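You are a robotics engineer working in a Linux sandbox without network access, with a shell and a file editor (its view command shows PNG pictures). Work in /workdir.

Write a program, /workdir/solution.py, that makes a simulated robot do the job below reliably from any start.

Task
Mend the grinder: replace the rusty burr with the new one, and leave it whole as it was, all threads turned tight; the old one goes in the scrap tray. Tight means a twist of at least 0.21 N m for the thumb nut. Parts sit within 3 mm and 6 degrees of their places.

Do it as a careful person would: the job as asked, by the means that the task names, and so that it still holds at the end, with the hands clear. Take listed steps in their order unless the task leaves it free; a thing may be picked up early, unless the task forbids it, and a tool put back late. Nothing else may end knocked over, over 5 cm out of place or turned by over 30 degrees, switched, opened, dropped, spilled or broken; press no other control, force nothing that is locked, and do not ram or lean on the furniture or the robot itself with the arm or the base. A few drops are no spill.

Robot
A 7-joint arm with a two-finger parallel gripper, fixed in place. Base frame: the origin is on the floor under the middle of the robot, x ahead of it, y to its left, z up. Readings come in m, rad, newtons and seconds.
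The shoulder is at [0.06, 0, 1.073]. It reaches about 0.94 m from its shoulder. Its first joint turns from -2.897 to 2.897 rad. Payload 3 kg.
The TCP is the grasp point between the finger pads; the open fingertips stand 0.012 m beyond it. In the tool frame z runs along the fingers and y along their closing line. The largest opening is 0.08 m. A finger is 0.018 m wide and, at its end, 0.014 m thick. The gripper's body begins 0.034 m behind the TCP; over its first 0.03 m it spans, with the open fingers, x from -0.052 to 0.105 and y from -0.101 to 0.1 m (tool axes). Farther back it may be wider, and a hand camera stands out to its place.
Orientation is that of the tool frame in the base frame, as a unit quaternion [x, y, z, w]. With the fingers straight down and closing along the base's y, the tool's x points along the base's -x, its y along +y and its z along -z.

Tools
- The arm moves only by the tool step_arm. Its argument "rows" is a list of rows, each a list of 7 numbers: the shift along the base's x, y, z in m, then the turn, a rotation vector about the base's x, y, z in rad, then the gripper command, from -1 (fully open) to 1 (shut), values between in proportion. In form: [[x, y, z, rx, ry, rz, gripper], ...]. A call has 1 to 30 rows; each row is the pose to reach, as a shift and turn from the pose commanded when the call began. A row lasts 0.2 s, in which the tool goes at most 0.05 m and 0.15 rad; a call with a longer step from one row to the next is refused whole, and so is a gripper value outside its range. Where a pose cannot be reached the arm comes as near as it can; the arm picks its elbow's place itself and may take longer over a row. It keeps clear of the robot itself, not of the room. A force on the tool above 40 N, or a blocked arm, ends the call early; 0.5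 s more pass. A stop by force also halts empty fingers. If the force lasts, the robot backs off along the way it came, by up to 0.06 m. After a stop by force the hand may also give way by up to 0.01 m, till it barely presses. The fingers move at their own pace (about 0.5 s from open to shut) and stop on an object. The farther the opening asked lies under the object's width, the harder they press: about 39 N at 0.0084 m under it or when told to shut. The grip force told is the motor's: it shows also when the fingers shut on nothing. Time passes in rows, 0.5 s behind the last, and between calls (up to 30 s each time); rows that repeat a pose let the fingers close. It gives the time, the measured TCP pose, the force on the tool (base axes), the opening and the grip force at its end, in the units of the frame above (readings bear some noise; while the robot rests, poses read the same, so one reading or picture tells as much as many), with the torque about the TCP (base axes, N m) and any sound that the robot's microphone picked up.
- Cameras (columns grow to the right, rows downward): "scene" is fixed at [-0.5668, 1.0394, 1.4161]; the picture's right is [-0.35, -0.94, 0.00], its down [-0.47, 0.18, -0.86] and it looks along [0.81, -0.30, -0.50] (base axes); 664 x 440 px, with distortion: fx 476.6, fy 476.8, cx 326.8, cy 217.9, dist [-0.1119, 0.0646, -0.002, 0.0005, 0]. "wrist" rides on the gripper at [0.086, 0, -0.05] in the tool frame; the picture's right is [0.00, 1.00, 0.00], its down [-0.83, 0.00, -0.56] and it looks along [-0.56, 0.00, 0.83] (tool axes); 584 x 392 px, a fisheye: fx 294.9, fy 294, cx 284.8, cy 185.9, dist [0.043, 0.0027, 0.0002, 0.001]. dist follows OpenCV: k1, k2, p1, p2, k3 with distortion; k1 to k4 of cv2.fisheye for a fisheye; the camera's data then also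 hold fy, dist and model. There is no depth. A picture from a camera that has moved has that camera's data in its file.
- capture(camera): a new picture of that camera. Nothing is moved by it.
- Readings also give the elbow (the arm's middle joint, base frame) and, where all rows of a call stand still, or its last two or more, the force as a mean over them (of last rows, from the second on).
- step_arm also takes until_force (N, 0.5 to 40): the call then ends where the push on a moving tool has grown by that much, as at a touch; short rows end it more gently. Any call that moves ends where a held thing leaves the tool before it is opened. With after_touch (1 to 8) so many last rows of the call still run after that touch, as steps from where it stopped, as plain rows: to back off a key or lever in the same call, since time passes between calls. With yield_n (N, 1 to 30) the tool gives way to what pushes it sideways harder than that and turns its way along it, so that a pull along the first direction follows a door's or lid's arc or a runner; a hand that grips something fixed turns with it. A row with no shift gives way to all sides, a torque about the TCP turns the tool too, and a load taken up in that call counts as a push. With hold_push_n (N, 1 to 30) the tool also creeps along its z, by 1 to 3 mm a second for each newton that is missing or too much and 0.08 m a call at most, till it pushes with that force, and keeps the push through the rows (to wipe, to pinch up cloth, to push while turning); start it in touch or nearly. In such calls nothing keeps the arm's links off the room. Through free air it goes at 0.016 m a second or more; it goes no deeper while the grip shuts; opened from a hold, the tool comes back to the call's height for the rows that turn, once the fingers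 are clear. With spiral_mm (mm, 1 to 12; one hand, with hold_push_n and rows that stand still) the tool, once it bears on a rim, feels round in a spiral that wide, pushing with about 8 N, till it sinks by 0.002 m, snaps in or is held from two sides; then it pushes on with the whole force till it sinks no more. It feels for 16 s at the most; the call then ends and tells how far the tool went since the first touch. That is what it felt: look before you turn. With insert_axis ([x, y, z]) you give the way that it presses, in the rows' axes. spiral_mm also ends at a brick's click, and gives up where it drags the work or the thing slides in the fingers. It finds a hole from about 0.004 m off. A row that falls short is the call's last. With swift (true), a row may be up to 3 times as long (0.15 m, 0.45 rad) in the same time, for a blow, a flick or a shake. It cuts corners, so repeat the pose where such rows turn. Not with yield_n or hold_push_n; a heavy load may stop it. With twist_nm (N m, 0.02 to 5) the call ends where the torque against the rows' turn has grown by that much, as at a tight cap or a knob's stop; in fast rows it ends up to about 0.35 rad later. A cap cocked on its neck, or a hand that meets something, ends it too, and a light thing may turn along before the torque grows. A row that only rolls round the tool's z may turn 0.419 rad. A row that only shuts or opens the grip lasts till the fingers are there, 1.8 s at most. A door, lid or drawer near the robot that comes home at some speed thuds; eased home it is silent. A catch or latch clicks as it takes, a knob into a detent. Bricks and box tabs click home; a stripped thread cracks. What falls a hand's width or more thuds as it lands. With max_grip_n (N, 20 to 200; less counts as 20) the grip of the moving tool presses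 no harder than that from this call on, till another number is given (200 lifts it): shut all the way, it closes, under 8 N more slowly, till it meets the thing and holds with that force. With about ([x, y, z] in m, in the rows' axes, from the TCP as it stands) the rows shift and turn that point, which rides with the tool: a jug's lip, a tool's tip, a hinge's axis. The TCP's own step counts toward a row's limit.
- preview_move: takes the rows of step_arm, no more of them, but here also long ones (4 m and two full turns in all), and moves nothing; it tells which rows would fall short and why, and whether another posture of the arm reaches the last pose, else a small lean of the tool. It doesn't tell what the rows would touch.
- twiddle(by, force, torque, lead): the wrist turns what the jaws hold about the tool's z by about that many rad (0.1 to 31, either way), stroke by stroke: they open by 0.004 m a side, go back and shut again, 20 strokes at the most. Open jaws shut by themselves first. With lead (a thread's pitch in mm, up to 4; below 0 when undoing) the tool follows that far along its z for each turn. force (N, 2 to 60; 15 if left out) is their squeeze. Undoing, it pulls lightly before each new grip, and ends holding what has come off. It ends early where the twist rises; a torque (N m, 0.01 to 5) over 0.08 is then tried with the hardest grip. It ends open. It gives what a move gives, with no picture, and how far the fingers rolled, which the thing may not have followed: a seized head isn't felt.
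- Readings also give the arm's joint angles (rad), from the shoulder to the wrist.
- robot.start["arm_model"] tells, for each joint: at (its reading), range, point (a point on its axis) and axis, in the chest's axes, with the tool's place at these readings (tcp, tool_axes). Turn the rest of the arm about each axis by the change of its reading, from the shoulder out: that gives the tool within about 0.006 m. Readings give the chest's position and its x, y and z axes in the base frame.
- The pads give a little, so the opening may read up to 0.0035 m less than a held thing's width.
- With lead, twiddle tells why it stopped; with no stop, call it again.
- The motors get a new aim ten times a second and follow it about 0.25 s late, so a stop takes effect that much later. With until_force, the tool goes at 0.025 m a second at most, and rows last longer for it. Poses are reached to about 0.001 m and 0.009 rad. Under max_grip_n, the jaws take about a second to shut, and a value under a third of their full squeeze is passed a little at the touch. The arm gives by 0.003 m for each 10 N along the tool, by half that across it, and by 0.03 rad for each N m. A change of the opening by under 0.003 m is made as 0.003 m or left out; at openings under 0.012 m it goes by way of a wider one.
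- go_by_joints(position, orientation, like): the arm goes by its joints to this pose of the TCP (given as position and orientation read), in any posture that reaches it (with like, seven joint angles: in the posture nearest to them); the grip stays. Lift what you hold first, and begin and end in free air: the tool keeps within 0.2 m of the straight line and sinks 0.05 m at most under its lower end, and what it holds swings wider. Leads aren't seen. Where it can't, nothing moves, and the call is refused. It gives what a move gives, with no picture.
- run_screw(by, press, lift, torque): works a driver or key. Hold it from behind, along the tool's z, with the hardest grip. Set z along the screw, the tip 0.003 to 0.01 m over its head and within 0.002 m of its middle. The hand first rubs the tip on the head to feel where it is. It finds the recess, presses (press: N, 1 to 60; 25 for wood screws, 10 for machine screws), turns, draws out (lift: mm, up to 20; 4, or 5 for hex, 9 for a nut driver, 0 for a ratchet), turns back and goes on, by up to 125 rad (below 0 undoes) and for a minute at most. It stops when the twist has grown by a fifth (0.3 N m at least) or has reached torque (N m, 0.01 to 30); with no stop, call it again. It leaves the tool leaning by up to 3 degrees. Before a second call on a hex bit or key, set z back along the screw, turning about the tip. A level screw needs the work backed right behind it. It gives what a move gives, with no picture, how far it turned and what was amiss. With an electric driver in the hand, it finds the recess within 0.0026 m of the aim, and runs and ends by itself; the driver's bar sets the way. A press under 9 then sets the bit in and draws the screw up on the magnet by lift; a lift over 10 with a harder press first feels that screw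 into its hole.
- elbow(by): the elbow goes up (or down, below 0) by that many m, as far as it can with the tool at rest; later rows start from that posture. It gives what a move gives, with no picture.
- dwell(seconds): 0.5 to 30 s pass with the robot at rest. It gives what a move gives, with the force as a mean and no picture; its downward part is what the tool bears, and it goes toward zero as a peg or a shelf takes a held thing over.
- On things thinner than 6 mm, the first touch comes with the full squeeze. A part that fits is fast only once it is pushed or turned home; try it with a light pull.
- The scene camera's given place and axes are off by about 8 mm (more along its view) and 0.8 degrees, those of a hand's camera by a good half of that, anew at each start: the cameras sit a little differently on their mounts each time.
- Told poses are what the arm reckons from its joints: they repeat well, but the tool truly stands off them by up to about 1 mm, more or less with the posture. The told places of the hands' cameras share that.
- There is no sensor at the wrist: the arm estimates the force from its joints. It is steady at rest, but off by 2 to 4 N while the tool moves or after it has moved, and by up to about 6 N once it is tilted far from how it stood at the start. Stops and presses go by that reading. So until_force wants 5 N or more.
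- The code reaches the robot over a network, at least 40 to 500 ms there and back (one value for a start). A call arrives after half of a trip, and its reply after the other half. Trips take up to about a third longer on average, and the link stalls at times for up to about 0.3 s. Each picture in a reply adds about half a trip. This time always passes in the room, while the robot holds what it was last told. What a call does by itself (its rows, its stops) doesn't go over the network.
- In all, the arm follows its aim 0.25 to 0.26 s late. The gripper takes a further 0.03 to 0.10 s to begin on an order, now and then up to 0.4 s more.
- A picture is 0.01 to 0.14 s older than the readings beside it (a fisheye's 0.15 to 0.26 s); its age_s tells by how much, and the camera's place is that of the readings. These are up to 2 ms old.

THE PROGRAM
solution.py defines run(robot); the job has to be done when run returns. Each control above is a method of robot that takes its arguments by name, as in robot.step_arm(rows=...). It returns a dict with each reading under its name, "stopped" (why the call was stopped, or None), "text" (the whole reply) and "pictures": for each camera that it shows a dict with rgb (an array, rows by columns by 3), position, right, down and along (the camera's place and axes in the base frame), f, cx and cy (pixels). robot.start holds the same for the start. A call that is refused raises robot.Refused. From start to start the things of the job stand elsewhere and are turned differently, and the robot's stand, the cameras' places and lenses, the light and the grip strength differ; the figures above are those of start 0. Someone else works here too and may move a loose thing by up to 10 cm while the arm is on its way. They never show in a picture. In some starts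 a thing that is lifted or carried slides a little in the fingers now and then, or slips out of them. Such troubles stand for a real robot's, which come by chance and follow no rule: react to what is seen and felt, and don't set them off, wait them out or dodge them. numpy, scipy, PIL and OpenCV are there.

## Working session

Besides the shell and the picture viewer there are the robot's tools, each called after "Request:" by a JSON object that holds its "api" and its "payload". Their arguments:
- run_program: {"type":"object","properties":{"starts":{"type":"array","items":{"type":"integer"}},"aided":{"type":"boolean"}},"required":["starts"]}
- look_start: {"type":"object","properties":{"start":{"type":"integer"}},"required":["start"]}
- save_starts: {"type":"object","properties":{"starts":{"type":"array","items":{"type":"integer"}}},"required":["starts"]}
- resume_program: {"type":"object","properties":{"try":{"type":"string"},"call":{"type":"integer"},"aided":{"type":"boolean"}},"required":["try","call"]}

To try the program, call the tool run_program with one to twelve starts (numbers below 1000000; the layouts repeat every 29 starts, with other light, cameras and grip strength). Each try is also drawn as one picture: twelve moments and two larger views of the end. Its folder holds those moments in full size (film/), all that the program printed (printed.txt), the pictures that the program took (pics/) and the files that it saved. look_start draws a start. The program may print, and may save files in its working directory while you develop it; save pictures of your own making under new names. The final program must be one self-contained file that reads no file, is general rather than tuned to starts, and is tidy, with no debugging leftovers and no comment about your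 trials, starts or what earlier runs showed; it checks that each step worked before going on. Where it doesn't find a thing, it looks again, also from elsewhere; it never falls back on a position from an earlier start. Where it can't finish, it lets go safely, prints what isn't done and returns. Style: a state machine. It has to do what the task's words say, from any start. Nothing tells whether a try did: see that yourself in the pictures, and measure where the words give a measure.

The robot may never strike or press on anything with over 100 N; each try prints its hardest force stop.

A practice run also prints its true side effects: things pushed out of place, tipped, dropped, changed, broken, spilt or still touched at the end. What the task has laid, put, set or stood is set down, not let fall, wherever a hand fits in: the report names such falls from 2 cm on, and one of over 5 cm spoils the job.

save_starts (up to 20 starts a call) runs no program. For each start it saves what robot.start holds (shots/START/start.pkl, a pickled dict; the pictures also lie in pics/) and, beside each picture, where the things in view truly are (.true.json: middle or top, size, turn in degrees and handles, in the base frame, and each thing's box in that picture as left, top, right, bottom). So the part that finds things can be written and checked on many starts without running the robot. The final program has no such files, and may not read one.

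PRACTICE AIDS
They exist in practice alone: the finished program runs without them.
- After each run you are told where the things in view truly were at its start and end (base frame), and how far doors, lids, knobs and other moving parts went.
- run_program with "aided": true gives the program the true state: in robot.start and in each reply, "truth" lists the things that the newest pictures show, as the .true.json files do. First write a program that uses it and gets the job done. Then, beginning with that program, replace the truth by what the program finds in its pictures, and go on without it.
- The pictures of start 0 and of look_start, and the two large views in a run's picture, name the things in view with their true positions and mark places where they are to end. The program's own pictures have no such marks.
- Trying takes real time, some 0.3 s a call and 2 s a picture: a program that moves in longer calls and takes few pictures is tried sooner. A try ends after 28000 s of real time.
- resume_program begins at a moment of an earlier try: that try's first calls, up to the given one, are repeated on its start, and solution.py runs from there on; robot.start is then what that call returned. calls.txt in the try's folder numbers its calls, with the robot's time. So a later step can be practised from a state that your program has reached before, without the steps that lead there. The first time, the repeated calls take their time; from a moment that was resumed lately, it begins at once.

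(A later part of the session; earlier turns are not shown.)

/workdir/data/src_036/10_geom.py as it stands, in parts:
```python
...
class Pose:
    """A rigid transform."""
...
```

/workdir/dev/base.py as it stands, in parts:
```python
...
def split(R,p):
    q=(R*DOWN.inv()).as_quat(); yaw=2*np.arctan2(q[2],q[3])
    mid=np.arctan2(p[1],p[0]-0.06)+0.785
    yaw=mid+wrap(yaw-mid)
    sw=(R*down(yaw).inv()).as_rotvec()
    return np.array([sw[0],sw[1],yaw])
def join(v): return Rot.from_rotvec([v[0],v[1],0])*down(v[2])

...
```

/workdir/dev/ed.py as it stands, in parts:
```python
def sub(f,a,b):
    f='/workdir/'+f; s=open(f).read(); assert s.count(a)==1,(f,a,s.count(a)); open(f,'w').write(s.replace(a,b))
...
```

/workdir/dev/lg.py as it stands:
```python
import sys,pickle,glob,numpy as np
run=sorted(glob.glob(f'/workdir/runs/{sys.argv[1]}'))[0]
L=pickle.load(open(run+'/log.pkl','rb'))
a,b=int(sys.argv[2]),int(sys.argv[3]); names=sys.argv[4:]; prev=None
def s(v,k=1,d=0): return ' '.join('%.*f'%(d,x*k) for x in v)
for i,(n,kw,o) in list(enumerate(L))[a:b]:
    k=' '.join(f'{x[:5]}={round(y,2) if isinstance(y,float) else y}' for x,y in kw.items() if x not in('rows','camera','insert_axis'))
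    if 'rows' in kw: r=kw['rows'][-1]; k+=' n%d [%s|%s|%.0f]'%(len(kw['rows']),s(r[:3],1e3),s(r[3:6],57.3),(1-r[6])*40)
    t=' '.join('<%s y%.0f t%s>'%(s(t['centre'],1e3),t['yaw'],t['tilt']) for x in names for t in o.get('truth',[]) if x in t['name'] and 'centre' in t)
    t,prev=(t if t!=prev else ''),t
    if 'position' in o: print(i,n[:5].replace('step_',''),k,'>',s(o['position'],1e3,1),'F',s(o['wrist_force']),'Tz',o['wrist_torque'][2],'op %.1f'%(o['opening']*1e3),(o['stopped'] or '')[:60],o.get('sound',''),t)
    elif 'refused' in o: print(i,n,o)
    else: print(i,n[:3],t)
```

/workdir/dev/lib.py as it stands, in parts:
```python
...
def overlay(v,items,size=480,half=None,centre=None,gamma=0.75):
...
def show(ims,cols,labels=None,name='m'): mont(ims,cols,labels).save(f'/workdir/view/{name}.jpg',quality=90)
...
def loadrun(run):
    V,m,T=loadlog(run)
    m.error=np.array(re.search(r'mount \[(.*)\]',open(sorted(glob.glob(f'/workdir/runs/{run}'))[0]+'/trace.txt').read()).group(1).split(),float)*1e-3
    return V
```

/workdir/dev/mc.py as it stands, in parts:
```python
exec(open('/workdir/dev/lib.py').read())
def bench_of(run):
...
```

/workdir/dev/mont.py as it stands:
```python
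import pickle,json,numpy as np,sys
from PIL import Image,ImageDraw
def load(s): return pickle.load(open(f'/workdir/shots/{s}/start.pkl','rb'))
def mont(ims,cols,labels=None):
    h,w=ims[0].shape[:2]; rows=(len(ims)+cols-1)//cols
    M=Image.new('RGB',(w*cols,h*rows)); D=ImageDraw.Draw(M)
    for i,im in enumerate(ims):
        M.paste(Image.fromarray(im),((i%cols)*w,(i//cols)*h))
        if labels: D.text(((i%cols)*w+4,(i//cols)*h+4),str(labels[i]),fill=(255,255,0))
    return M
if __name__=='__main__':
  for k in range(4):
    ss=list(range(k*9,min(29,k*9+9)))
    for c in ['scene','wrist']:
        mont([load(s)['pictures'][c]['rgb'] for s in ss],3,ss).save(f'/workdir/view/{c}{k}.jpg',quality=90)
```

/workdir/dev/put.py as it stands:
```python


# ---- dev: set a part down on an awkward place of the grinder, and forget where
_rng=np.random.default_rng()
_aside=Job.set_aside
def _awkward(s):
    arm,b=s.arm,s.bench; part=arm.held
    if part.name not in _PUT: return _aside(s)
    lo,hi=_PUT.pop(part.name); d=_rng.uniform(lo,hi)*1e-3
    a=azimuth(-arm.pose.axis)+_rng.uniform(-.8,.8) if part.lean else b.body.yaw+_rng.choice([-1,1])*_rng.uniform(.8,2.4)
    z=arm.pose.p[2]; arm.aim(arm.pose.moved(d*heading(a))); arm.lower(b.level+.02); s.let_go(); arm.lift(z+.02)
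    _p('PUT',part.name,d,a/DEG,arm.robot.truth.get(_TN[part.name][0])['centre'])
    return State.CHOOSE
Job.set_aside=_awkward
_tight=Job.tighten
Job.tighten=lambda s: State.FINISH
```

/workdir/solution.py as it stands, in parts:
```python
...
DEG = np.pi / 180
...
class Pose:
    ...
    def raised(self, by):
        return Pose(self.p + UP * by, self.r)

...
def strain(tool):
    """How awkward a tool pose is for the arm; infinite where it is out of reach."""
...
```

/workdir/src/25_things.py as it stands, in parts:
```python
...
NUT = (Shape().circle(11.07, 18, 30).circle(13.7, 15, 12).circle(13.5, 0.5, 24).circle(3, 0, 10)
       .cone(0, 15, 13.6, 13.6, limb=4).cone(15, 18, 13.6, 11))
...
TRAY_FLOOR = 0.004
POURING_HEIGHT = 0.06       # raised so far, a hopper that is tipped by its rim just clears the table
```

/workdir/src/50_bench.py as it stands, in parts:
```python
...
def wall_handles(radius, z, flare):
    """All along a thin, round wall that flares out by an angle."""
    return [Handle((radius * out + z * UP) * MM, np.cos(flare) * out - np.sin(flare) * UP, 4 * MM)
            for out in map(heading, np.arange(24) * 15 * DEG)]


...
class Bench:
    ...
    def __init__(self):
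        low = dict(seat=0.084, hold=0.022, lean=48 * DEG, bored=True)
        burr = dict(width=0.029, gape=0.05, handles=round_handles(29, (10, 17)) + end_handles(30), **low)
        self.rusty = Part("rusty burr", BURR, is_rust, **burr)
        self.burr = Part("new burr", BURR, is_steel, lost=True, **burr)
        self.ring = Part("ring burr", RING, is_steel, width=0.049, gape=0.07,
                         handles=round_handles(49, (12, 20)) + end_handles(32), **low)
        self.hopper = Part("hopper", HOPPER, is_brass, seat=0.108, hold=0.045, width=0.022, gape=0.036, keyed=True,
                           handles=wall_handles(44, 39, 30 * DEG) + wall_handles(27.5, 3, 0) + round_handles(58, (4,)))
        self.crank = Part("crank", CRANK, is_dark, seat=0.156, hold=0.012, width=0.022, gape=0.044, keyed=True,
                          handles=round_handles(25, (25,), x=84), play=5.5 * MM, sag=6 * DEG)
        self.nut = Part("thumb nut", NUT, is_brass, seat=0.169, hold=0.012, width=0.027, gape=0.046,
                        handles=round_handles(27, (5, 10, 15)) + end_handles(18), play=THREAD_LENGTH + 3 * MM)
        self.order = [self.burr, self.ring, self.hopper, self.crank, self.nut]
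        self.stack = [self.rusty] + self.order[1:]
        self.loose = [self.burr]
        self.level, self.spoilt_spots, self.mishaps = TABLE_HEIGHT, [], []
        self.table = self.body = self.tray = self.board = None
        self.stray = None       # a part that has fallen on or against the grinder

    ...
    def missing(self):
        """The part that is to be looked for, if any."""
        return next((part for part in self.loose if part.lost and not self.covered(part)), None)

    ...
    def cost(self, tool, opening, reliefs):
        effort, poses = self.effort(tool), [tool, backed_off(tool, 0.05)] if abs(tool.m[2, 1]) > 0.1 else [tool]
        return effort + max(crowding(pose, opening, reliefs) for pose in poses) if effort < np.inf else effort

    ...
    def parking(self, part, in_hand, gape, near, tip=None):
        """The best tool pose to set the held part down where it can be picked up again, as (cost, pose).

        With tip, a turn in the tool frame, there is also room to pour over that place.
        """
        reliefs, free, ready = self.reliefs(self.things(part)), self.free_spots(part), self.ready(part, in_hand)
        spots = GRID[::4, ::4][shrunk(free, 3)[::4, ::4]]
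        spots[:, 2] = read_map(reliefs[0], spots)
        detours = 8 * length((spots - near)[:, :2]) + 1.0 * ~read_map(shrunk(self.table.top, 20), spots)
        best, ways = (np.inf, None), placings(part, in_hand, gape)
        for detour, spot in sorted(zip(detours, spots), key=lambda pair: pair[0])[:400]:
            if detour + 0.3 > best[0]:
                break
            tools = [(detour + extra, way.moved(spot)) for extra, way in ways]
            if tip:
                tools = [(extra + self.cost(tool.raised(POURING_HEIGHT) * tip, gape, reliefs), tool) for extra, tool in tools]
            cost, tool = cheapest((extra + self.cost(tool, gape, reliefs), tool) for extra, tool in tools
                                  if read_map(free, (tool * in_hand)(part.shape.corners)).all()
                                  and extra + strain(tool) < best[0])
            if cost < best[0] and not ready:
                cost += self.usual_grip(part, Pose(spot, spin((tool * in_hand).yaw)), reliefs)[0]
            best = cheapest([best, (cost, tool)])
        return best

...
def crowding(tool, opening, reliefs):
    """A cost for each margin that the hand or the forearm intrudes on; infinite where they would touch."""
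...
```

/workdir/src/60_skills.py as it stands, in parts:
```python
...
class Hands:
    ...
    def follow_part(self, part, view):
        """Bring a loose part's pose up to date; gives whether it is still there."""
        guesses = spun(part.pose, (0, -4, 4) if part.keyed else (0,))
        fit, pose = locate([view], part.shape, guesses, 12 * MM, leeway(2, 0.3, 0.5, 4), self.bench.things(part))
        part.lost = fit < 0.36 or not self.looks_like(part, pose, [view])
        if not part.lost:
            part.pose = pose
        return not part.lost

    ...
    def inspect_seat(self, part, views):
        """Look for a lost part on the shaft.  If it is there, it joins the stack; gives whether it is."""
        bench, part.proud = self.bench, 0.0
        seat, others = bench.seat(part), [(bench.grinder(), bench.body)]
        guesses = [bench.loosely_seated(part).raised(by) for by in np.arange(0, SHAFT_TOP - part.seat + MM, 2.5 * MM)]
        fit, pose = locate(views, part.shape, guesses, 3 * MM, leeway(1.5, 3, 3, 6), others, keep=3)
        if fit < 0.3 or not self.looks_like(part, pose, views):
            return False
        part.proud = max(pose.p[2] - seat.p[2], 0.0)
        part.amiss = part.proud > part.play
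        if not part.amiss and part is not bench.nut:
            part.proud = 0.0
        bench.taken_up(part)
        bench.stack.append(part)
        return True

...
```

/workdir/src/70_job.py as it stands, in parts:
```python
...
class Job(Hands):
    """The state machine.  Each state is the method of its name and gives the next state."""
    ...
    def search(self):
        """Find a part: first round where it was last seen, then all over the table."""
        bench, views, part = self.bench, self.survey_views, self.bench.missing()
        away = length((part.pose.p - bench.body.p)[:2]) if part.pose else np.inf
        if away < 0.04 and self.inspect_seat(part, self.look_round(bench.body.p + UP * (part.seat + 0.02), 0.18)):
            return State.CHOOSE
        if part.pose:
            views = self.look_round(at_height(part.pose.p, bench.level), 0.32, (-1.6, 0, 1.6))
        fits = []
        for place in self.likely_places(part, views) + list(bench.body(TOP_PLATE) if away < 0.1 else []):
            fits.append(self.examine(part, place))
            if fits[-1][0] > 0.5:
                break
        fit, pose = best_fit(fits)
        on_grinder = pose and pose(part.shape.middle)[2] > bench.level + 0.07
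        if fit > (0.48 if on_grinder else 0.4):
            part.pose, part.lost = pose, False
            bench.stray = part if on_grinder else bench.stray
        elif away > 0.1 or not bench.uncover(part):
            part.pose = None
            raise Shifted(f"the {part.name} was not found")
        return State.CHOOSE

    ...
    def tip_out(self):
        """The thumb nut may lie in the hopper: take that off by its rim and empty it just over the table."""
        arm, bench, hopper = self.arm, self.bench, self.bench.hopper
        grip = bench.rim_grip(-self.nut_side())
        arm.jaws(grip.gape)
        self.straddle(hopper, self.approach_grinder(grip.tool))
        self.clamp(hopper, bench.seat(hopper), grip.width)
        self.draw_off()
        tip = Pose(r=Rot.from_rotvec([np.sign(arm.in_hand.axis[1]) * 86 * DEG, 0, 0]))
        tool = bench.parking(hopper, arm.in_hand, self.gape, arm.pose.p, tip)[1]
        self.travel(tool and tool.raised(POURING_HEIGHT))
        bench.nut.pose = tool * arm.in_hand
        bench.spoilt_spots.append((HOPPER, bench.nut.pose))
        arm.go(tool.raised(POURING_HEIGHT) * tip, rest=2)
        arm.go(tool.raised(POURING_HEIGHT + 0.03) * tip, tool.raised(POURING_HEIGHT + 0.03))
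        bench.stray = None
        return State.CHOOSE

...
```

```bash
cd /workdir && for r in 89 90; do sed -n '/PUT/,$p' runs/040_start$r/trace.txt | grep -v "follow_body\|0.00 none\|lower\|follow_hold" | cut -c1-120 | head -42; echo; done
```

```text
#137 PUT thumb nut 0.026555948659121895 -135.0047354870138 [0.356, 0.518, 0.868]
#144 inspect_seat thumb nut False 0.28 amiss False [370.1 534.7 907.4] tilt 0.9 | err [14.1 16.7 39.4] tilt 3
#165 examine thumb nut 0.27 [ 71.5 507.1 735.5] tilt 74.4 | err [-284.5  -10.9 -132.5] tilt 3
#177 examine thumb nut 0.41 [332.5 545.3 883.3] tilt 98.5 | err [-23.5  27.3  15.3] tilt 3
#184 examine thumb nut 0.30 [368.4 572.5 882.5] tilt 23.7 | err [12.4 54.5 14.5] tilt 3
#190 examine thumb nut 0.40 [361.2 512.4 885. ] tilt 92.9 | err [ 5.2 -5.6 17. ] tilt 3
#196 examine thumb nut 0.34 [406.3 539.5 883. ] tilt 29.6 | err [50.3 21.5 15. ] tilt 3
#196 search == done t 348
#206 take_off == done t 364
#207 parking crank cost 1.5
#214 set_aside == done t 383
#232 examine crank 0.62 [236.4 602.  738.3] tilt 0.0 | err [ 0.4 -1.  -0.7] tilt 0 dyaw -0.3
#232 search == done t 421
#248 parking hopper cost 2.6
#252 tip_out == done t 464
#253 parking hopper cost 1.1
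#259 set_aside == done t 479
#275 examine thumb nut 0.31 [547.9 338.8 732. ] tilt 22.6 | err [109.9 -64.2   3. ] tilt 180
#281 examine thumb nut 0.65 [437.7 402.  728.1] tilt 178.4 | err [-0.3 -1.  -0.9] tilt 180
#281 search == done t 522
#296 examine hopper 0.80 [557.7 319.4 743.3] tilt 0.0 | err [-0.3 -0.6 -0.7] tilt 0 dyaw 179.5
#296 search == done t 549
#306 take_off == done t 575
#307 parking ring burr cost 1.8
#314 follow_part ring burr True 0.58 [279.8 459.6 735.1] tilt 0.5 | err [ 0.8 -0.4 -0.9] tilt 0
#314 set_aside == done t 592
#323 take_off == done t 614
#327 follow_tray 0.67
#334 follow_part rusty burr True 0.76 [349.1 751.6 738.4] tilt 0.4 | err [ 1.1 -0.4 -0.6] tilt 0
#334 scrap == done t 636
#334 best_grip new burr w 29 angles [ 24.   41.6 -30. ]
#338 follow_part new burr True 0.72 [485.8 610.8 734.5] tilt 0.3 | err [-0.2 -0.2 -0.5] tilt 0
#342 pick_up == done t 657
#357 inspect_seat new burr True 0.65 amiss False [371.9 534.8 819.5] tilt 1.4 | err [-0.1 -2.2  0.5] tilt 0
#357 fit == done t 689
#357 best_grip ring burr w 49 angles [ 18.7 -44.7 202.5]
#361 follow_part ring burr True 0.60 [280.  459.1 734.9] tilt 0.5 | err [ 1.  -0.9 -1.1] tilt 0
#364 pick_up == done t 704
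#377 inspect_seat ring burr True 0.73 amiss False [372.3 536.  819.5] tilt 1.2 | err [-0.7 -1.  -0.5] tilt 0
#377 fit == done t 732
#377 best_grip hopper w 22 angles [ 0.   0.  90.5]
#381 follow_part hopper True 0.79 [557.5 319.2 743.8] tilt 0.1 | err [-0.5 -0.8 -0.2] tilt 0 dyaw 179.5

#139 PUT thumb nut 0.028068698383806337 -165.7244415772802 [0.362, 0.533, 0.868]
#146 inspect_seat thumb nut False 0.28 amiss False [384.1 539.7 905.6] tilt 2.2 | err [22.1  6.7 37.6] tilt 8
#164 regain_posture 
#170 examine thumb nut 0.21 [247.6 155.9 729.9] tilt 19.1 | err [-114.4 -377.1 -138.1] tilt 8
#176 regain_posture 
#186 examine thumb nut 0.27 [362.5 559.4 882.8] tilt 20.1 | err [ 0.5 26.4 14.8] tilt 8
#192 examine thumb nut 0.27 [387.4 559.7 883.1] tilt 26.0 | err [25.4 26.7 15.1] tilt 8
#198 examine thumb nut 0.39 [362.9 506.5 882.6] tilt 24.5 | err [  0.9 -26.5  14.6] tilt 8
#204 examine thumb nut 0.32 [413.2 512.8 885.1] tilt 22.0 | err [ 51.2 -20.2  17.1] tilt 8
#204 search == done t 372
#216 take_off == done t 390
#217 parking crank cost 1.8
#224 follow_part crank True 0.43 [423.  341.4 738.1] tilt 0.7 | err [-0.   0.4 -0.9] tilt 0 dyaw -0.1
#224 set_aside == done t 406
#241 parking hopper cost 2.8
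#245 tip_out == done t 453
#246 parking hopper cost 2.6
#252 set_aside == done t 471
#268 examine thumb nut 0.30 [534.7 136.  736.2] tilt 16.3 | err [ 22.7 -33.  -23.8] tilt 23
#274 examine thumb nut 0.35 [534.6 177.6 735.4] tilt 27.8 | err [ 22.6   8.6 -24.6] tilt 23
#280 examine thumb nut 0.30 [552.6 160.  732.9] tilt 32.7 | err [ 40.6  -9.  -27.1] tilt 23
#280 search TROUBLE the thumb nut was not found 0.35
#281 recover == done t 527
#297 survey 0.68 [386.2 535.6 719.3] -79.6 | err [-0.8 -0.4 -0.7] -0.6
#303 examine thumb nut 0.43 [558.7 168.9 726. ] tilt 19.5 | err [ 46.7  -0.1 -34. ] tilt 23
#309 examine thumb nut 0.39 [535.4 158.2 733.3] tilt 28.0 | err [ 23.4 -10.8 -26.7] tilt 23
#315 examine thumb nut 0.48 [528.7 176.2 731.3] tilt 25.5 | err [ 16.7   7.2 -28.7] tilt 23
#315 search == done t 579
#330 examine hopper 0.84 [536.7 159.1 744.1] tilt 0.3 | err [-0.3 -0.9  0.1] tilt 0 dyaw -179.8
#330 search == done t 605
#339 take_off == done t 628
#340 parking ring burr cost 1.7
#348 follow_part ring burr True 0.63 [519.4 540.6 735.2] tilt 0.5 | err [-0.6 -0.4 -0.8] tilt 0
#348 set_aside == done t 648
#358 take_off == done t 673
#362 follow_tray 0.80
#370 follow_part rusty burr True 0.75 [237.1 651.8 738.5] tilt 0.4 | err [ 0.1 -0.2 -0.5] tilt 0
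#370 scrap == done t 698
#370 best_grip new burr w 29 angles [-12.4 -46.4 165. ]
#373 follow_part new burr True 0.73 [276.2 439.4 734.5] tilt 0.2 | err [ 0.2 -0.6 -0.5] tilt 0
#376 pick_up == done t 712
#389 inspect_seat new burr True 0.65 amiss False [386.5 535.6 818.9] tilt 0.9 | err [ 0.5 -1.4 -0.1] tilt 0
```

```bash
cd /workdir && python3 dev/lg.py 040_start90 232 250 "thumb nut" "bean hopper" | cut -c1-200; sed -n '/best_grip thumb/,$p' runs/040_start89/trace.txt | grep -v "follow_body\|0.00 none" | cut -c1-130|head -32; grep -h "follow_hold crank" runs/040_start89/trace.txt
```

```text
232   n2 [0 0 0|0 0 0|22] > 404.9 526.0 959.8 F 0 -1 0 Tz -0.12 op 22.2   <362 533 868 y89 t8> <387 537 852 y-80 t0>
233   n10 [55 24 -41|-18 25 -48|22] > 459.6 550.1 918.4 F -0 0 1 Tz 0.01 op 22.2   
234   n3 [0 -0 0|0 -0 -0|22] > 460.6 549.6 918.5 F 0 0 1 Tz -0.11 op 22.2   
235 cap 
236   n3 [-13 -2 -20|-0 0 -0|22] > 446.8 547.3 899.1 F 0 -1 2 Tz -0.24 op 22.2   
237   n2 [0 0 -0|0 0 -0|22] > 447.5 548.3 898.3 F -0 -0 1 Tz -0.12 op 22.2   
238  until=7 n11 [-17 -3 -29|0 0 0|22] > 431.4 545.0 868.6 F 1 0 1 Tz -0.14 op 22.2   
239   n2 [0 0 0|0 0 0|0] > 430.6 544.5 868.5 F -1 -2 2 Tz -0.1 op 4.7   <363 533 873 y89 t9> <386 536 855 y-80 t5>
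240  until=11 n8 [0 0 92|0 0 0|0] > 430.9 545.5 960.5 F 0 -0 -1 Tz -0.18 op 4.7   <363 535 966 y89 t10> <386 538 948 y-81 t6>
241 cap 
242   n29 [221 -198 -132|0 -0 -55|0] > 651.6 347.0 829.3 F -0 2 -1 Tz -0.24 op 4.7   <604 397 835 y34 t11> <619 380 817 y-136 t6>
243   n3 [0 1 -1|0 -0 0|0] > 652.0 348.2 828.5 F 0 1 -1 Tz -0.15 op 4.7   <604 398 834 y34 t11> <620 381 816 y-136 t6>
244   n14 [-0 -0 -0|-61 -61 -0|0] > 652.2 348.0 827.7 F 2 -3 -2 Tz 0.07 op 4.7   <644 357 757 y45 t103> <659 342 781 y-136 t80>
245   n14 [-0 -0 31|61 61 0|0] > 652.6 347.6 858.8 F -1 1 -0 Tz -0.02 op 4.7   <603 399 864 y46 t18> <620 380 846 y-136 t6>
246 cap <603 399 864 y46 t17> <620 380 846 y-136 t6>
247   n28 [-71 -205 -54|-0 1 23|0] > 581.3 142.9 805.2 F 0 0 -2 Tz -0.08 op 4.7   <517 172 811 y68 t17> <539 161 792 y-113 t6>
248   n5 [1 -0 -27|0 -0 0|0] > 582.3 142.4 778.4 F 0 -0 -0 Tz 0.02 op 4.7   <517 171 784 y69 t17> <540 160 766 y-113 t6>
249  until=7 n14 [-0 -0 -26|0 0 0|0] > 581.9 142.4 759.7 F -1 1 -1 Tz -0.12 op 4.7 stopped in row 12: the force on the tool changed by as much   <517 171 766 y69 t17> <540 160 747 y-113 t6>
#419 best_grip thumb nut w 27 angles [ 25.7  45.2 -30.3]
#423 follow_part thumb nut True 0.73 [437.7 402.3 727.9] tilt 178.4 | err [-0.3 -0.7 -1.1] tilt 180
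#426 pick_up == done t 829
#427 follow_hold thumb nut 0.77 off [ -0.3  -0.3 -11.4] lean -126.7  178.8 | err [-0.7 -0.1 -1.9] tilt 180
#427 parking thumb nut cost 1.5
#431 lower 8.0 [549.6 350.9 737.9]
#433 set_aside == done t 847
#449 examine thumb nut 0.61 [546.  354.  733.6] tilt 90.1 | err [ 0.  -1.  -0.4] tilt 90
#449 search == done t 875
#449 best_grip thumb nut w 27 angles [ -9.4 -10.4 -42.2]
#454 follow_part thumb nut False 0.00 [548.9 356.9 733.6] tilt 90.1 | err [ 26.9 -63.1  -0.4] tilt 90
#454 pick_up TROUBLE the thumb nut is not where it was 0.00
#455 recover == done t 896
#471 examine thumb nut 0.64 [522.1 419.3 733. ] tilt 91.2 | err [ 0.1 -0.7 -1. ] tilt 90
#471 search == done t 921
#471 best_grip thumb nut w 27 angles [-18.   33.5  28.2]
#475 follow_part thumb nut True 0.63 [522.  419.5 733. ] tilt 91.3 | err [ 0.  -0.5 -1. ] tilt 90
#479 pick_up == done t 936
#480 follow_hold thumb nut 0.66 off [ 1.1  1.2 -2.1] lean -53.9  92.0 | err [-0.2 -0.4 -0.5] tilt 90
#480 parking thumb nut cost 1.2
#485 lower 7.8 [543.5 357.3 737.9]
#487 set_aside == done t 956
#503 examine thumb nut 0.71 [542.4 357.3 728.3] tilt 0.0 | err [-0.6 -0.7 -0.7] tilt 0
#503 search == done t 984
#503 best_grip thumb nut w 27 angles [ 0.  0. 75.]
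#507 follow_part thumb nut True 0.62 [542.5 357.2 728.2] tilt 0.2 | err [-0.5 -0.8 -0.8] tilt 0
#511 pick_up == done t 998
#514 follow_hold thumb nut 0.72 off [-0.   0.1  0.3] lean 0.4  0.5 | err [ 0.3 -0.5 -1.4] tilt 0
#518 lower 5.6 [372.1 536.1 908.8]
#525 inspect_seat thumb nut True 0.64 amiss False [372.3 535.8 903. ] tilt 0.7 | err [ 0.3 -0.2 -1. ] tilt 0
#525 fit == done t 1020
#527 finish == done t 1024
#207 follow_hold crank 0.63 off [ 1.3 -1.2  3.6] lean 5.3  0.5 | err [ 0.4 -0.3  0.9] tilt 2 dyaw -0.2
#409 follow_hold crank 0.54 off [-0.5 -0.2  0.8] lean -0.5  0.7 | err [-1.3  0.5 -0.9] tilt 1 dyaw 1.1
```

```bash
cd /workdir && python3 - <<'E'
import glob,re,numpy as np
for kind in('examine','follow_part','inspect_seat'):
  G={}
  for f in sorted(glob.glob('runs/0[34]*/trace.txt')):
    for m in re.finditer(kind+r' ([a-z ]+?) (?:True |False )?(\d\.\d\d) .*?\[.*err \[(.*?)\]',open(f).read()):
        e=np.linalg.norm(np.array(m.group(3).split(),float)); G.setdefault((m.group(1),e<6),[]).append(float(m.group(2)))
  print(kind)
  for k in sorted(G): v=sorted(G[k]); print('  ',k,len(v),v[:7] if k[1] else v[-7:])
E
python3 - <<'E'
import sys; sys.path.insert(0,'/workdir/dev')
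from ed import *
J='src/70_job.py'; S='src/60_skills.py'; B='src/50_bench.py'
sub(B,'wall_handles(44, 39, 30 * DEG)','wall_handles(44, 39, 26 * DEG)')
sub(J,'* 86 * DEG','* 108 * DEG')
sub(B,'''                tools = [(extra + self.cost(tool.raised(POURING_HEIGHT) * tip, gape, reliefs), tool) for extra, tool in tools]
''','''                tipped = [tool.raised(POURING_HEIGHT) * tip for _, tool in tools]
                tools = [(extra + strain(pose) + crowding(pose, gape, reliefs), tool) for (extra, tool), pose in zip(tools, tipped)]
''')
sub('src/25_things.py','POURING_HEIGHT = 0.06       # raised so far, a hopper that is tipped by its rim just clears the table','POURING_HEIGHT = 0.075      # raised so far, the hand just clears the table when it tips the hopper')
sub(B,'for part in self.loose if part.lost and','for part in reversed(self.loose) if part.lost and')
s=open('/workdir/dev/put.py').read()
s=s.replace("_aside=Job.set_aside\n","_aside,_scrap=Job.set_aside,Job.scrap\n").replace("return _aside(s)","return (_scrap if part is b.rusty else _aside)(s)").replace("Job.set_aside=_awkward","Job.set_aside=Job.scrap=_awkward")
open('/workdir/dev/put.py','w').write(s)
E
./mk.sh dev && cat dev/put.py >> solution.py && echo "_PUT={'thumb nut':(24,30),'rusty burr':(38,48)}" >> solution.py
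```

```text
examine
   ('crank', np.False_) 4 [0.38, 0.39, 0.4, 0.4]
   ('crank', np.True_) 20 [0.62, 0.62, 0.62, 0.64, 0.64, 0.64, 0.65]
   ('hopper', np.True_) 45 [0.34, 0.35, 0.57, 0.58, 0.58, 0.58, 0.59]
   ('new burr', np.True_) 44 [0.42, 0.45, 0.5, 0.54, 0.6, 0.62, 0.63]
   ('thumb nut', np.False_) 27 [0.39, 0.39, 0.4, 0.4, 0.41, 0.43, 0.48]
   ('thumb nut', np.True_) 8 [0.61, 0.63, 0.64, 0.65, 0.7, 0.71, 0.71]
follow_part
   ('crank', np.False_) 1 [0.14]
   ('crank', np.True_) 93 [0.43, 0.43, 0.49, 0.5, 0.5, 0.51, 0.51]
   ('hopper', np.False_) 2 [0.06, 0.1]
   ('hopper', np.True_) 101 [0.54, 0.62, 0.69, 0.7, 0.73, 0.74, 0.75]
   ('new burr', np.False_) 2 [0.09, 0.11]
   ('new burr', np.True_) 48 [0.41, 0.51, 0.62, 0.63, 0.63, 0.64, 0.65]
   ('ring burr', np.True_) 82 [0.44, 0.48, 0.48, 0.48, 0.49, 0.49, 0.5]
   ('rusty burr', np.True_) 77 [0.66, 0.67, 0.67, 0.69, 0.69, 0.69, 0.7]
   ('thumb nut', np.False_) 1 [0.0]
   ('thumb nut', np.True_) 82 [0.41, 0.42, 0.53, 0.53, 0.53, 0.55, 0.55]
inspect_seat
   ('crank', np.True_) 47 [0.51, 0.51, 0.54, 0.57, 0.57, 0.57, 0.58]
   ('hopper', np.True_) 41 [0.72, 0.74, 0.76, 0.77, 0.78, 0.78, 0.78]
   ('new burr', np.True_) 40 [0.55, 0.59, 0.59, 0.6, 0.61, 0.61, 0.62]
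   ('ring burr', np.True_) 40 [0.56, 0.59, 0.63, 0.64, 0.66, 0.66, 0.67]
   ('rusty burr', np.True_) 1 [0.61]
   ('thumb nut', np.False_) 4 [0.26, 0.28, 0.28, 0.29]
   ('thumb nut', np.True_) 38 [0.58, 0.59, 0.59, 0.59, 0.6, 0.6, 0.6]
1990 solution.py
```

Request:
{"api": "run_program", "payload": {"starts": [90,95], "aided": true}}

```text
start 90: the program ran to its end; ended at 530 s after 307 calls; force stops 0; side effects: none; picture: runs/041_start90/film.png
truly, at the start (base frame, m): hand grinder body middle [0.387, 0.537, 0.81], turned -80.0 degrees; new burr middle [0.276, 0.44, 0.735], turned 42.0 degrees; ring burr middle [0.387, 0.537, 0.82], turned -80.0 degrees; bean hopper middle [0.387, 0.537, 0.852], turned -80.0 degrees; grinder crank middle [0.395, 0.494, 0.895], turned -80.0 degrees; thumb nut middle [0.387, 0.537, 0.898], turned -80.0 degrees; mill scrap top [0.24, 0.652, 0.724], turned -74.0 degrees
truly, at the end (base frame, m): hand grinder body middle [0.387, 0.536, 0.81], turned -80.0 degrees; new burr middle [0.276, 0.44, 0.735], turned 42.0 degrees; ring burr middle [0.387, 0.536, 0.82], turned -80.0 degrees; bean hopper middle [0.387, 0.536, 0.852], turned -80.0 degrees; grinder crank middle [0.395, 0.493, 0.892], turned -79.0 degrees; thumb nut middle [0.405, 0.549, 0.857], turned 135.0 degrees; rusty burr middle [0.387, 0.536, 0.819], turned -80.0 degrees; mill scrap top [0.24, 0.652, 0.724], turned -74.0 degrees
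unscrew: the jaws did not close on the thumb nut
unscrew: the jaws did not close on the thumb nut
unscrew: the jaws did not close on the thumb nut
unscrew: the jaws did not close on the thumb nut
unscrew: the jaws did not close on the thumb nut
unscrew: the jaws did not close on the thumb nut
unscrew: the jaws did not close on the thumb nut
unscrew: the jaws did not close on the thumb nut
unscrew: the jaws did not close on the thumb nut
unscrew: the jaws did not close on the thumb nut
unscrew: the jaws did not close on the thumb nut
unscrew: the jaws did not close on the thumb nut
unscrew: the jaws did not close on the thumb nut
unscrew: the jaws did not close on the thumb nut
unscrew: the jaws did not close on the thumb nut
unscrew: the jaws did not close on the thumb nut
unscrew: the jaws did not close on the thumb nut
not done: fit the new burr, fit the ring burr, fit the hopper, fit the crank, fit the thumb nut, put the rusty burr in the scrap tray, tighten the thumb nut

start 95: the program ran to its end; ended at 967 s after 519 calls; force stops 0; side effects: none; picture: runs/041_start95/film.png
truly, at the start (base frame, m): hand grinder body middle [0.65, 0.529, 0.81], turned -90.0 degrees; new burr middle [0.808, 0.145, 0.743], turned 178.0 degrees; ring burr middle [0.65, 0.529, 0.82], turned -90.0 degrees; bean hopper middle [0.65, 0.529, 0.852], turned -90.0 degrees; grinder crank middle [0.649, 0.486, 0.895], turned -90.0 degrees; thumb nut middle [0.65, 0.529, 0.898], turned -90.0 degrees; mill scrap top [0.433, 0.44, 0.724], turned -31.0 degrees; scrap tray middle [0.433, 0.44, 0.734], turned -31.0 degrees
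truly, at the end (base frame, m): hand grinder body middle [0.649, 0.529, 0.81], turned -90.0 degrees; ring burr middle [0.649, 0.529, 0.82], turned -92.0 degrees; bean hopper middle [0.649, 0.529, 0.852], turned -91.0 degrees; grinder crank middle [0.649, 0.485, 0.892], turned -90.0 degrees; thumb nut middle [0.649, 0.529, 0.904], turned -169.0 degrees; rusty burr middle [0.434, 0.443, 0.739], turned -150.0 degrees; mill scrap top [0.433, 0.44, 0.724], turned -31.0 degrees; scrap tray middle [0.433, 0.44, 0.734], turned -31.0 degrees
the grinder is mended, and the rusty burr is in the scrap tray
```

```bash
cd /workdir && sed -n '/PUT/,$p' runs/041_start90/trace.txt | head -5 | cut -c1-140;  sed -n '/PUT/,$p' runs/041_start95/trace.txt | grep -v "follow_body\|0.00 none\|lower\|follow_hold\|done\|parking" | cut -c1-120 | head -32; grep -h "inspect_seat" runs/02[4-9]*/trace.txt | awk '{for(i=1;i<=NF;i++) if($i=="amiss") print $(i-1),$3}' | sort -n | head -5
```

```text
#138 PUT thumb nut 0.025420257155933886 43.38209151307798 [0.405, 0.549, 0.857]
#145 inspect_seat thumb nut True 0.32 amiss False [390.8 532.3 897.7] tilt 3.7 | err [-14.2 -16.7  40.7] tilt 138
#145 search == done t 243
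#149 follow_body 0.63 [387.2 535.7 719.2] -79.6 | err [ 0.2 -0.3 -0.8] 0.4
#155 unscrew TROUBLE the jaws did not close on the thumb nut 0.68
#134 PUT thumb nut 0.025772079173725527 -39.2519942109277 [0.667, 0.522, 0.858]
#141 inspect_seat thumb nut False 0.23 amiss False [647.2 532.3 904.9] tilt 2.3 | err [-19.8  10.3  46.9] tilt 111
#156 examine thumb nut 0.36 [115.6 338.2 731.3] tilt 114.6 | err [-551.4 -183.8 -126.7] tilt 111
#174 examine thumb nut 0.31 [620.9 558.  883.4] tilt 25.2 | err [-46.1  36.   25.4] tilt 111
#180 examine thumb nut 0.29 [664.5 545.4 883.6] tilt 18.7 | err [-2.5 23.4 25.6] tilt 111
#186 examine thumb nut 0.32 [622.4 504.8 882.2] tilt 28.8 | err [-44.6 -17.2  24.2] tilt 111
#192 examine thumb nut 0.32 [681.9 515.5 884.1] tilt 25.7 | err [14.9 -6.5 26.1] tilt 111
#212 follow_part crank True 0.58 [624.4 340.5 738.3] tilt 0.9 | err [ 0.4 -0.5 -0.7] tilt 0 dyaw 0.1
#257 examine hopper 0.81 [219.1 660.2 743.6] tilt 0.0 | err [-0.9 -0.8 -0.4] tilt 0 dyaw -179.2
#272 examine thumb nut 0.57 [326.7 640.4 733.2] tilt 84.9 | err [-0.3  0.4 -0.8] tilt 90
#290 follow_part ring burr True 0.52 [460.3 620.1 735.5] tilt 0.5 | err [ 0.3  0.1 -0.5] tilt 0
#304 PUT rusty burr 0.041567680921116804 186.9847830070596 [0.606, 0.524, 0.822]
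#338 examine rusty burr 0.31 [600.3 532.2 818.8] tilt 93.8 | err [-5.7  8.2 -3.2] tilt 15
#350 examine rusty burr 0.76 [605.4 524.  821.6] tilt 15.0 | err [-0.6  0.  -0.4] tilt 15
#350 best_grip rusty burr w 29 angles [-34.9 -44.4 126.1]
#354 follow_part rusty burr True 0.70 [606.3 523.8 821.7] tilt 15.3 | err [ 0.3 -0.2 -0.3] tilt 15
#362 follow_tray 0.71
#369 follow_part rusty burr True 0.68 [433.7 443.  738.7] tilt 0.4 | err [-0.3  0.  -0.3] tilt 0
#369 best_grip new burr w 29 angles [ 48.   0. -90.]
#373 follow_part new burr True 0.68 [807.6 145.7 742.7] tilt 0.3 | err [-0.4  0.7 -0.3] tilt 0
#381 regain_posture 
#397 inspect_seat new burr True 0.66 amiss False [649.1 528.5 819.2] tilt 1.0 | err [ 0.1 -0.5  0.2] tilt 0
#397 best_grip ring burr w 49 angles [-18.7 -44.6 157.8]
#401 follow_part ring burr True 0.56 [460.  620.3 735.2] tilt 0.7 | err [-0.   0.3 -0.8] tilt 0
#418 inspect_seat ring burr True 0.72 amiss False [648.9 528.6 819.7] tilt 1.4 | err [-0.1 -0.4 -0.3] tilt 0
#418 best_grip hopper w 22 angles [ 0.   0.  90.8]
#422 follow_part hopper True 0.79 [219.7 660.3 743.8] tilt 0.3 | err [-0.3 -0.7 -0.2] tilt 0 dyaw -179.5
#441 inspect_seat hopper True 0.72 amiss False [649.1 529.4 852.1] tilt 0.5 | err [0.1 0.4 0.1] tilt 0 dyaw -0.1
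#441 best_grip crank w 22 angles [-0.9 -0.2 68.1]
#445 follow_part crank True 0.63 [624.  340.7 738.3] tilt 1.3 | err [-0.  -0.3 -0.7] tilt 0 dyaw -0.0
#461 inspect_seat crank True 0.70 amiss False [649.4 484.6 893.7] tilt 3.5 | err [ 0.4 -0.4  1.7] tilt 6 dyaw -0.2
#461 best_grip thumb nut w 27 angles [-22.4 -46.9 155. ]
0.55 crank
0.58 crank
0.59 rusty
0.60 new
0.61 crank
```

```bash
cd /workdir && sed -i 's/if fit < 0.3 or not self.looks_like(part, pose, views):/if fit < 0.4 or not self.looks_like(part, pose, views):/' src/60_skills.py && grep -H "examine new burr 0.[45]\|follow_part .* True 0.4[0-5]" runs/0[34]*/trace.txt | cut -c6-150; python3 - <<'E'
exec(open('/workdir/dev/lib.py').read())
import subprocess
ims=[];lab=[]
for l in subprocess.getoutput(r'grep -H "examine new burr 0.[45]\|follow_part .* True 0.4[0-5]" runs/0[34]*/trace.txt').splitlines()[:12]:
    r=l.split('/')[1]; c=int(re.search(r'#(\d+)',l).group(1)); p=np.array(re.search(r'\[(.*?)\]',l).group(1).split(),float)*1e-3
    V=loadrun(r); v=V[c]
    ims.append(overlay(v,[(NUT,Pose((9,9,9)))],size=300,half=110,centre=p)); lab.append(r+' '+' '.join(l.split()[1:6]))
show(ims,4,lab)
E
```

```text
030_start25/trace.txt:#52 examine new burr 0.45 [131.6 713.4 733.8] tilt 0.0 | err [ 0.6  1.4 -1.2] tilt 0
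031_start25/trace.txt:#50 examine new burr 0.42 [132.1 712.3 735.5] tilt 0.0 | err [1.1 0.3 0.5] tilt 0
032_start61/trace.txt:#48 examine new burr 0.50 [274.8 438.6 734.4] tilt 9.0 | err [-1.2 -1.4 -0.6] tilt 0
032_start61/trace.txt:#216 follow_part new burr True 0.41 [275.4 440.9 735.2] tilt 9.0 | err [-0.6  0.9  0.2] tilt 0
034_start72/trace.txt:#144 follow_part thumb nut True 0.42 [380.3 459.1 729.3] tilt 0.2 | err [0.3 0.1 0.3] tilt 0
034_start72/trace.txt:#306 follow_part thumb nut True 0.41 [380.5 459.2 729.1] tilt 0.4 | err [0.5 0.2 0.1] tilt 0
035_start76/trace.txt:#48 examine new burr 0.54 [339.5 392.3 734.6] tilt 0.0 | err [ 0.5 -0.7 -0.4] tilt 0
036_start75/trace.txt:#191 follow_part ring burr True 0.44 [339.  359.8 735.8] tilt 0.0 | err [-1.  -0.2 -0.2] tilt 0
039_start90/trace.txt:#215 follow_part crank True 0.43 [422.5 341.2 738.1] tilt 0.2 | err [-0.5 -0.8 -0.9] tilt 0 dyaw -0.6
040_start90/trace.txt:#224 follow_part crank True 0.43 [423.  341.4 738.1] tilt 0.7 | err [-0.   0.4 -0.9] tilt 0 dyaw -0.1
```

View /workdir/view/m.jpg

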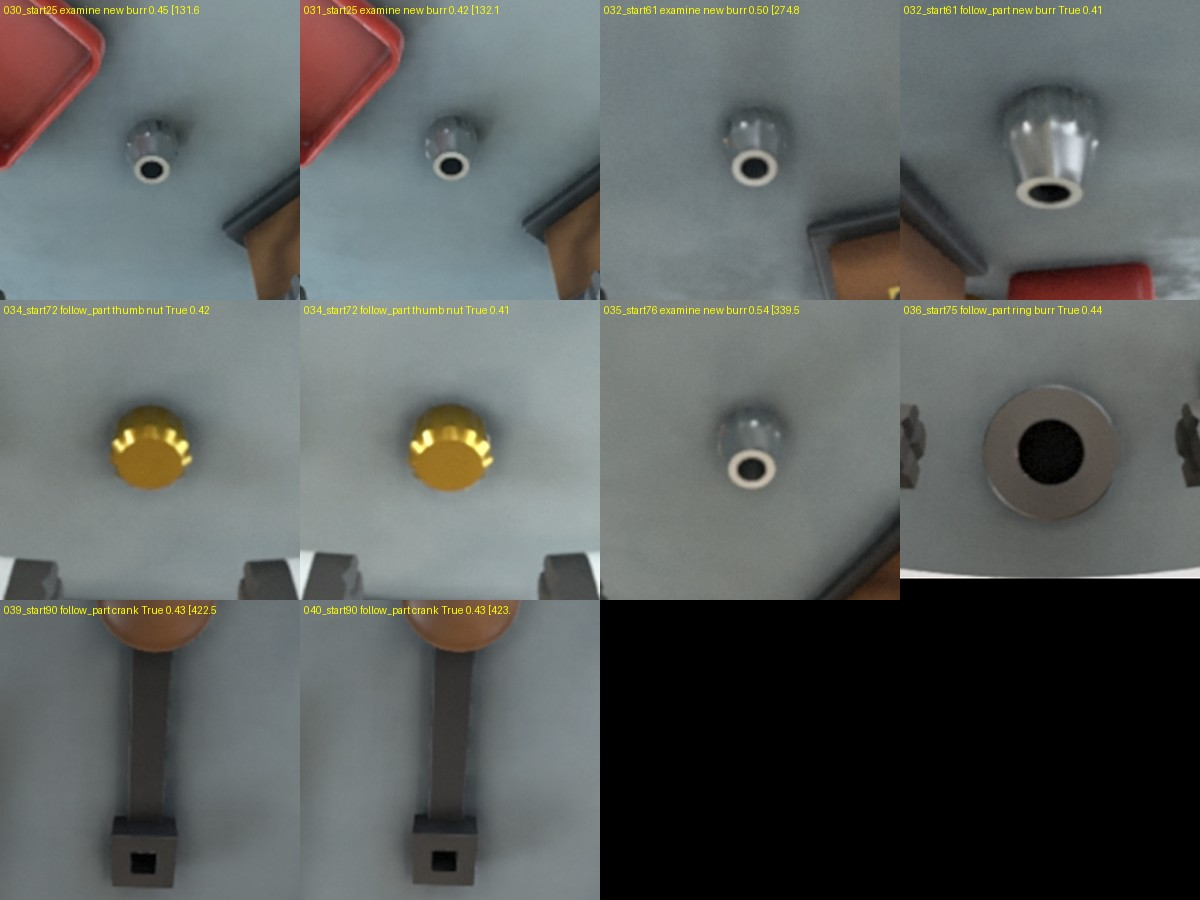

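```bash
cd /workdir && python3 - <<'E'
import sys; sys.path.insert(0,'/workdir/dev')
from ed import *
J='src/70_job.py'; S='src/60_skills.py'; B='src/50_bench.py'
sub(S,'fit < 0.36 or','fit < 0.32 or')
sub(J,'if fit > (0.48 if on_grinder else 0.4):','if fit > (0.48 if on_grinder else 0.4 if self.surveys < 2 else 0.34):')
E
./mk.sh dev && cat dev/put.py >> solution.py && echo "_PUT={'crank':(15,45),'hopper':(15,40),'ring burr':(25,45)}; Job.MOST_TROUBLES=5" >> solution.py
```

```text
1990 solution.py
```

Request:
{"api": "run_program", "payload": {"starts": [91,92,93], "aided": true}}

```text
start 91: the program ran to its end; ended at 980 s after 438 calls; force stops 0; side effects: none; picture: runs/042_start91/film.png
truly, at the start (base frame, m): hand grinder body middle [0.457, 0.558, 0.81], turned -87.0 degrees; new burr middle [0.58, 0.381, 0.735], turned 49.0 degrees; ring burr middle [0.457, 0.558, 0.82], turned -87.0 degrees; bean hopper middle [0.457, 0.558, 0.852], turned -87.0 degrees; grinder crank middle [0.459, 0.515, 0.895], turned -87.0 degrees; thumb nut middle [0.457, 0.558, 0.898], turned -87.0 degrees; mill scrap top [0.373, 0.728, 0.724], turned -55.0 degrees
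truly, at the end (base frame, m): hand grinder body middle [0.457, 0.558, 0.81], turned -87.0 degrees; new burr middle [0.58, 0.381, 0.735], turned 49.0 degrees; ring burr middle [0.458, 0.558, 0.82], turned -87.0 degrees; bean hopper middle [0.461, 0.545, 0.87], turned 42.0 degrees; grinder crank middle [0.385, 0.306, 0.734], turned 60.0 degrees; thumb nut middle [0.321, 0.58, 0.729], turned -104.0 degrees; mill scrap top [0.373, 0.728, 0.724], turned -55.0 degrees
search: the hopper was not found
search: the hopper was not found
search: the hopper was not found
search: the hopper was not found
search: the hopper was not found
search: the hopper was not found
not done: fit the new burr, fit the ring burr, fit the hopper, fit the crank, fit the thumb nut, put the rusty burr in the scrap tray, tighten the thumb nut

start 92: the program ran to its end; ended at 906 s after 462 calls; force stops 0; side effects: none; picture: runs/042_start92/film.png
truly, at the start (base frame, m): hand grinder body middle [0.325, 0.46, 0.81], turned -132.0 degrees; new burr middle [0.668, 0.336, 0.743], turned -74.0 degrees; ring burr middle [0.325, 0.46, 0.82], turned -132.0 degrees; bean hopper middle [0.325, 0.46, 0.852], turned -132.0 degrees; grinder crank middle [0.296, 0.428, 0.895], turned -132.0 degrees; thumb nut middle [0.325, 0.46, 0.898], turned -132.0 degrees; rusty burr middle [0.325, 0.46, 0.819], turned -132.0 degrees; mill scrap top [0.28, 0.711, 0.724], turned -22.0 degrees; scrap tray middle [0.28, 0.711, 0.734], turned -22.0 degrees
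truly, at the end (base frame, m): hand grinder body middle [0.325, 0.46, 0.81], turned -132.0 degrees; new burr middle [0.668, 0.336, 0.743], turned -74.0 degrees; ring burr middle [0.326, 0.46, 0.82], turned -131.0 degrees; bean hopper middle [0.307, 0.462, 0.852], turned -129.0 degrees; grinder crank middle [0.231, 0.574, 0.734], turned 86.0 degrees; thumb nut middle [0.199, 0.6, 0.729], turned 135.0 degrees; mill scrap top [0.28, 0.711, 0.724], turned -22.0 degrees
search: the hopper was not found
search: the hopper was not found
search: the hopper was not found
search: the hopper was not found
search: the hopper was not found
search: the hopper was not found
not done: fit the new burr, fit the ring burr, fit the hopper, fit the crank, fit the thumb nut, put the rusty burr in the scrap tray, tighten the thumb nut

start 93: the program ran to its end; ended at 1740 s after 754 calls; force stops 0; side effects: none; picture: runs/042_start93/film.png
truly, at the start (base frame, m): hand grinder body middle [0.555, 0.511, 0.81], turned -28.0 degrees; new burr middle [0.643, 0.324, 0.743], turned 46.0 degrees; ring burr middle [0.555, 0.511, 0.82], turned -28.0 degrees; bean hopper middle [0.555, 0.511, 0.852], turned -28.0 degrees; grinder crank middle [0.593, 0.491, 0.895], turned -28.0 degrees; thumb nut middle [0.555, 0.511, 0.898], turned -28.0 degrees; rusty burr middle [0.555, 0.511, 0.819], turned -28.0 degrees; mill scrap top [0.361, 0.714, 0.724], turned -54.0 degrees
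truly, at the end (base frame, m): hand grinder body middle [0.555, 0.511, 0.81], turned -28.0 degrees; ring burr middle [0.555, 0.511, 0.82], turned 163.0 degrees; bean hopper middle [0.555, 0.512, 0.852], turned -28.0 degrees; grinder crank middle [0.719, 0.38, 0.738], turned 172.0 degrees; thumb nut middle [0.42, 0.56, 0.729], turned -27.0 degrees; rusty burr middle [0.358, 0.711, 0.739], turned 32.0 degrees; mill scrap top [0.361, 0.714, 0.724], turned -54.0 degrees
set_aside: the ring burr has slipped out of the fingers
search: the ring burr was not found
pick_up: the crank is not where it was
pick_up: the crank is not where it was
pick_up: there is no room to grip the crank
pick_up: the crank is not where it was
not done: fit the crank, fit the thumb nut, tighten the thumb nut
```

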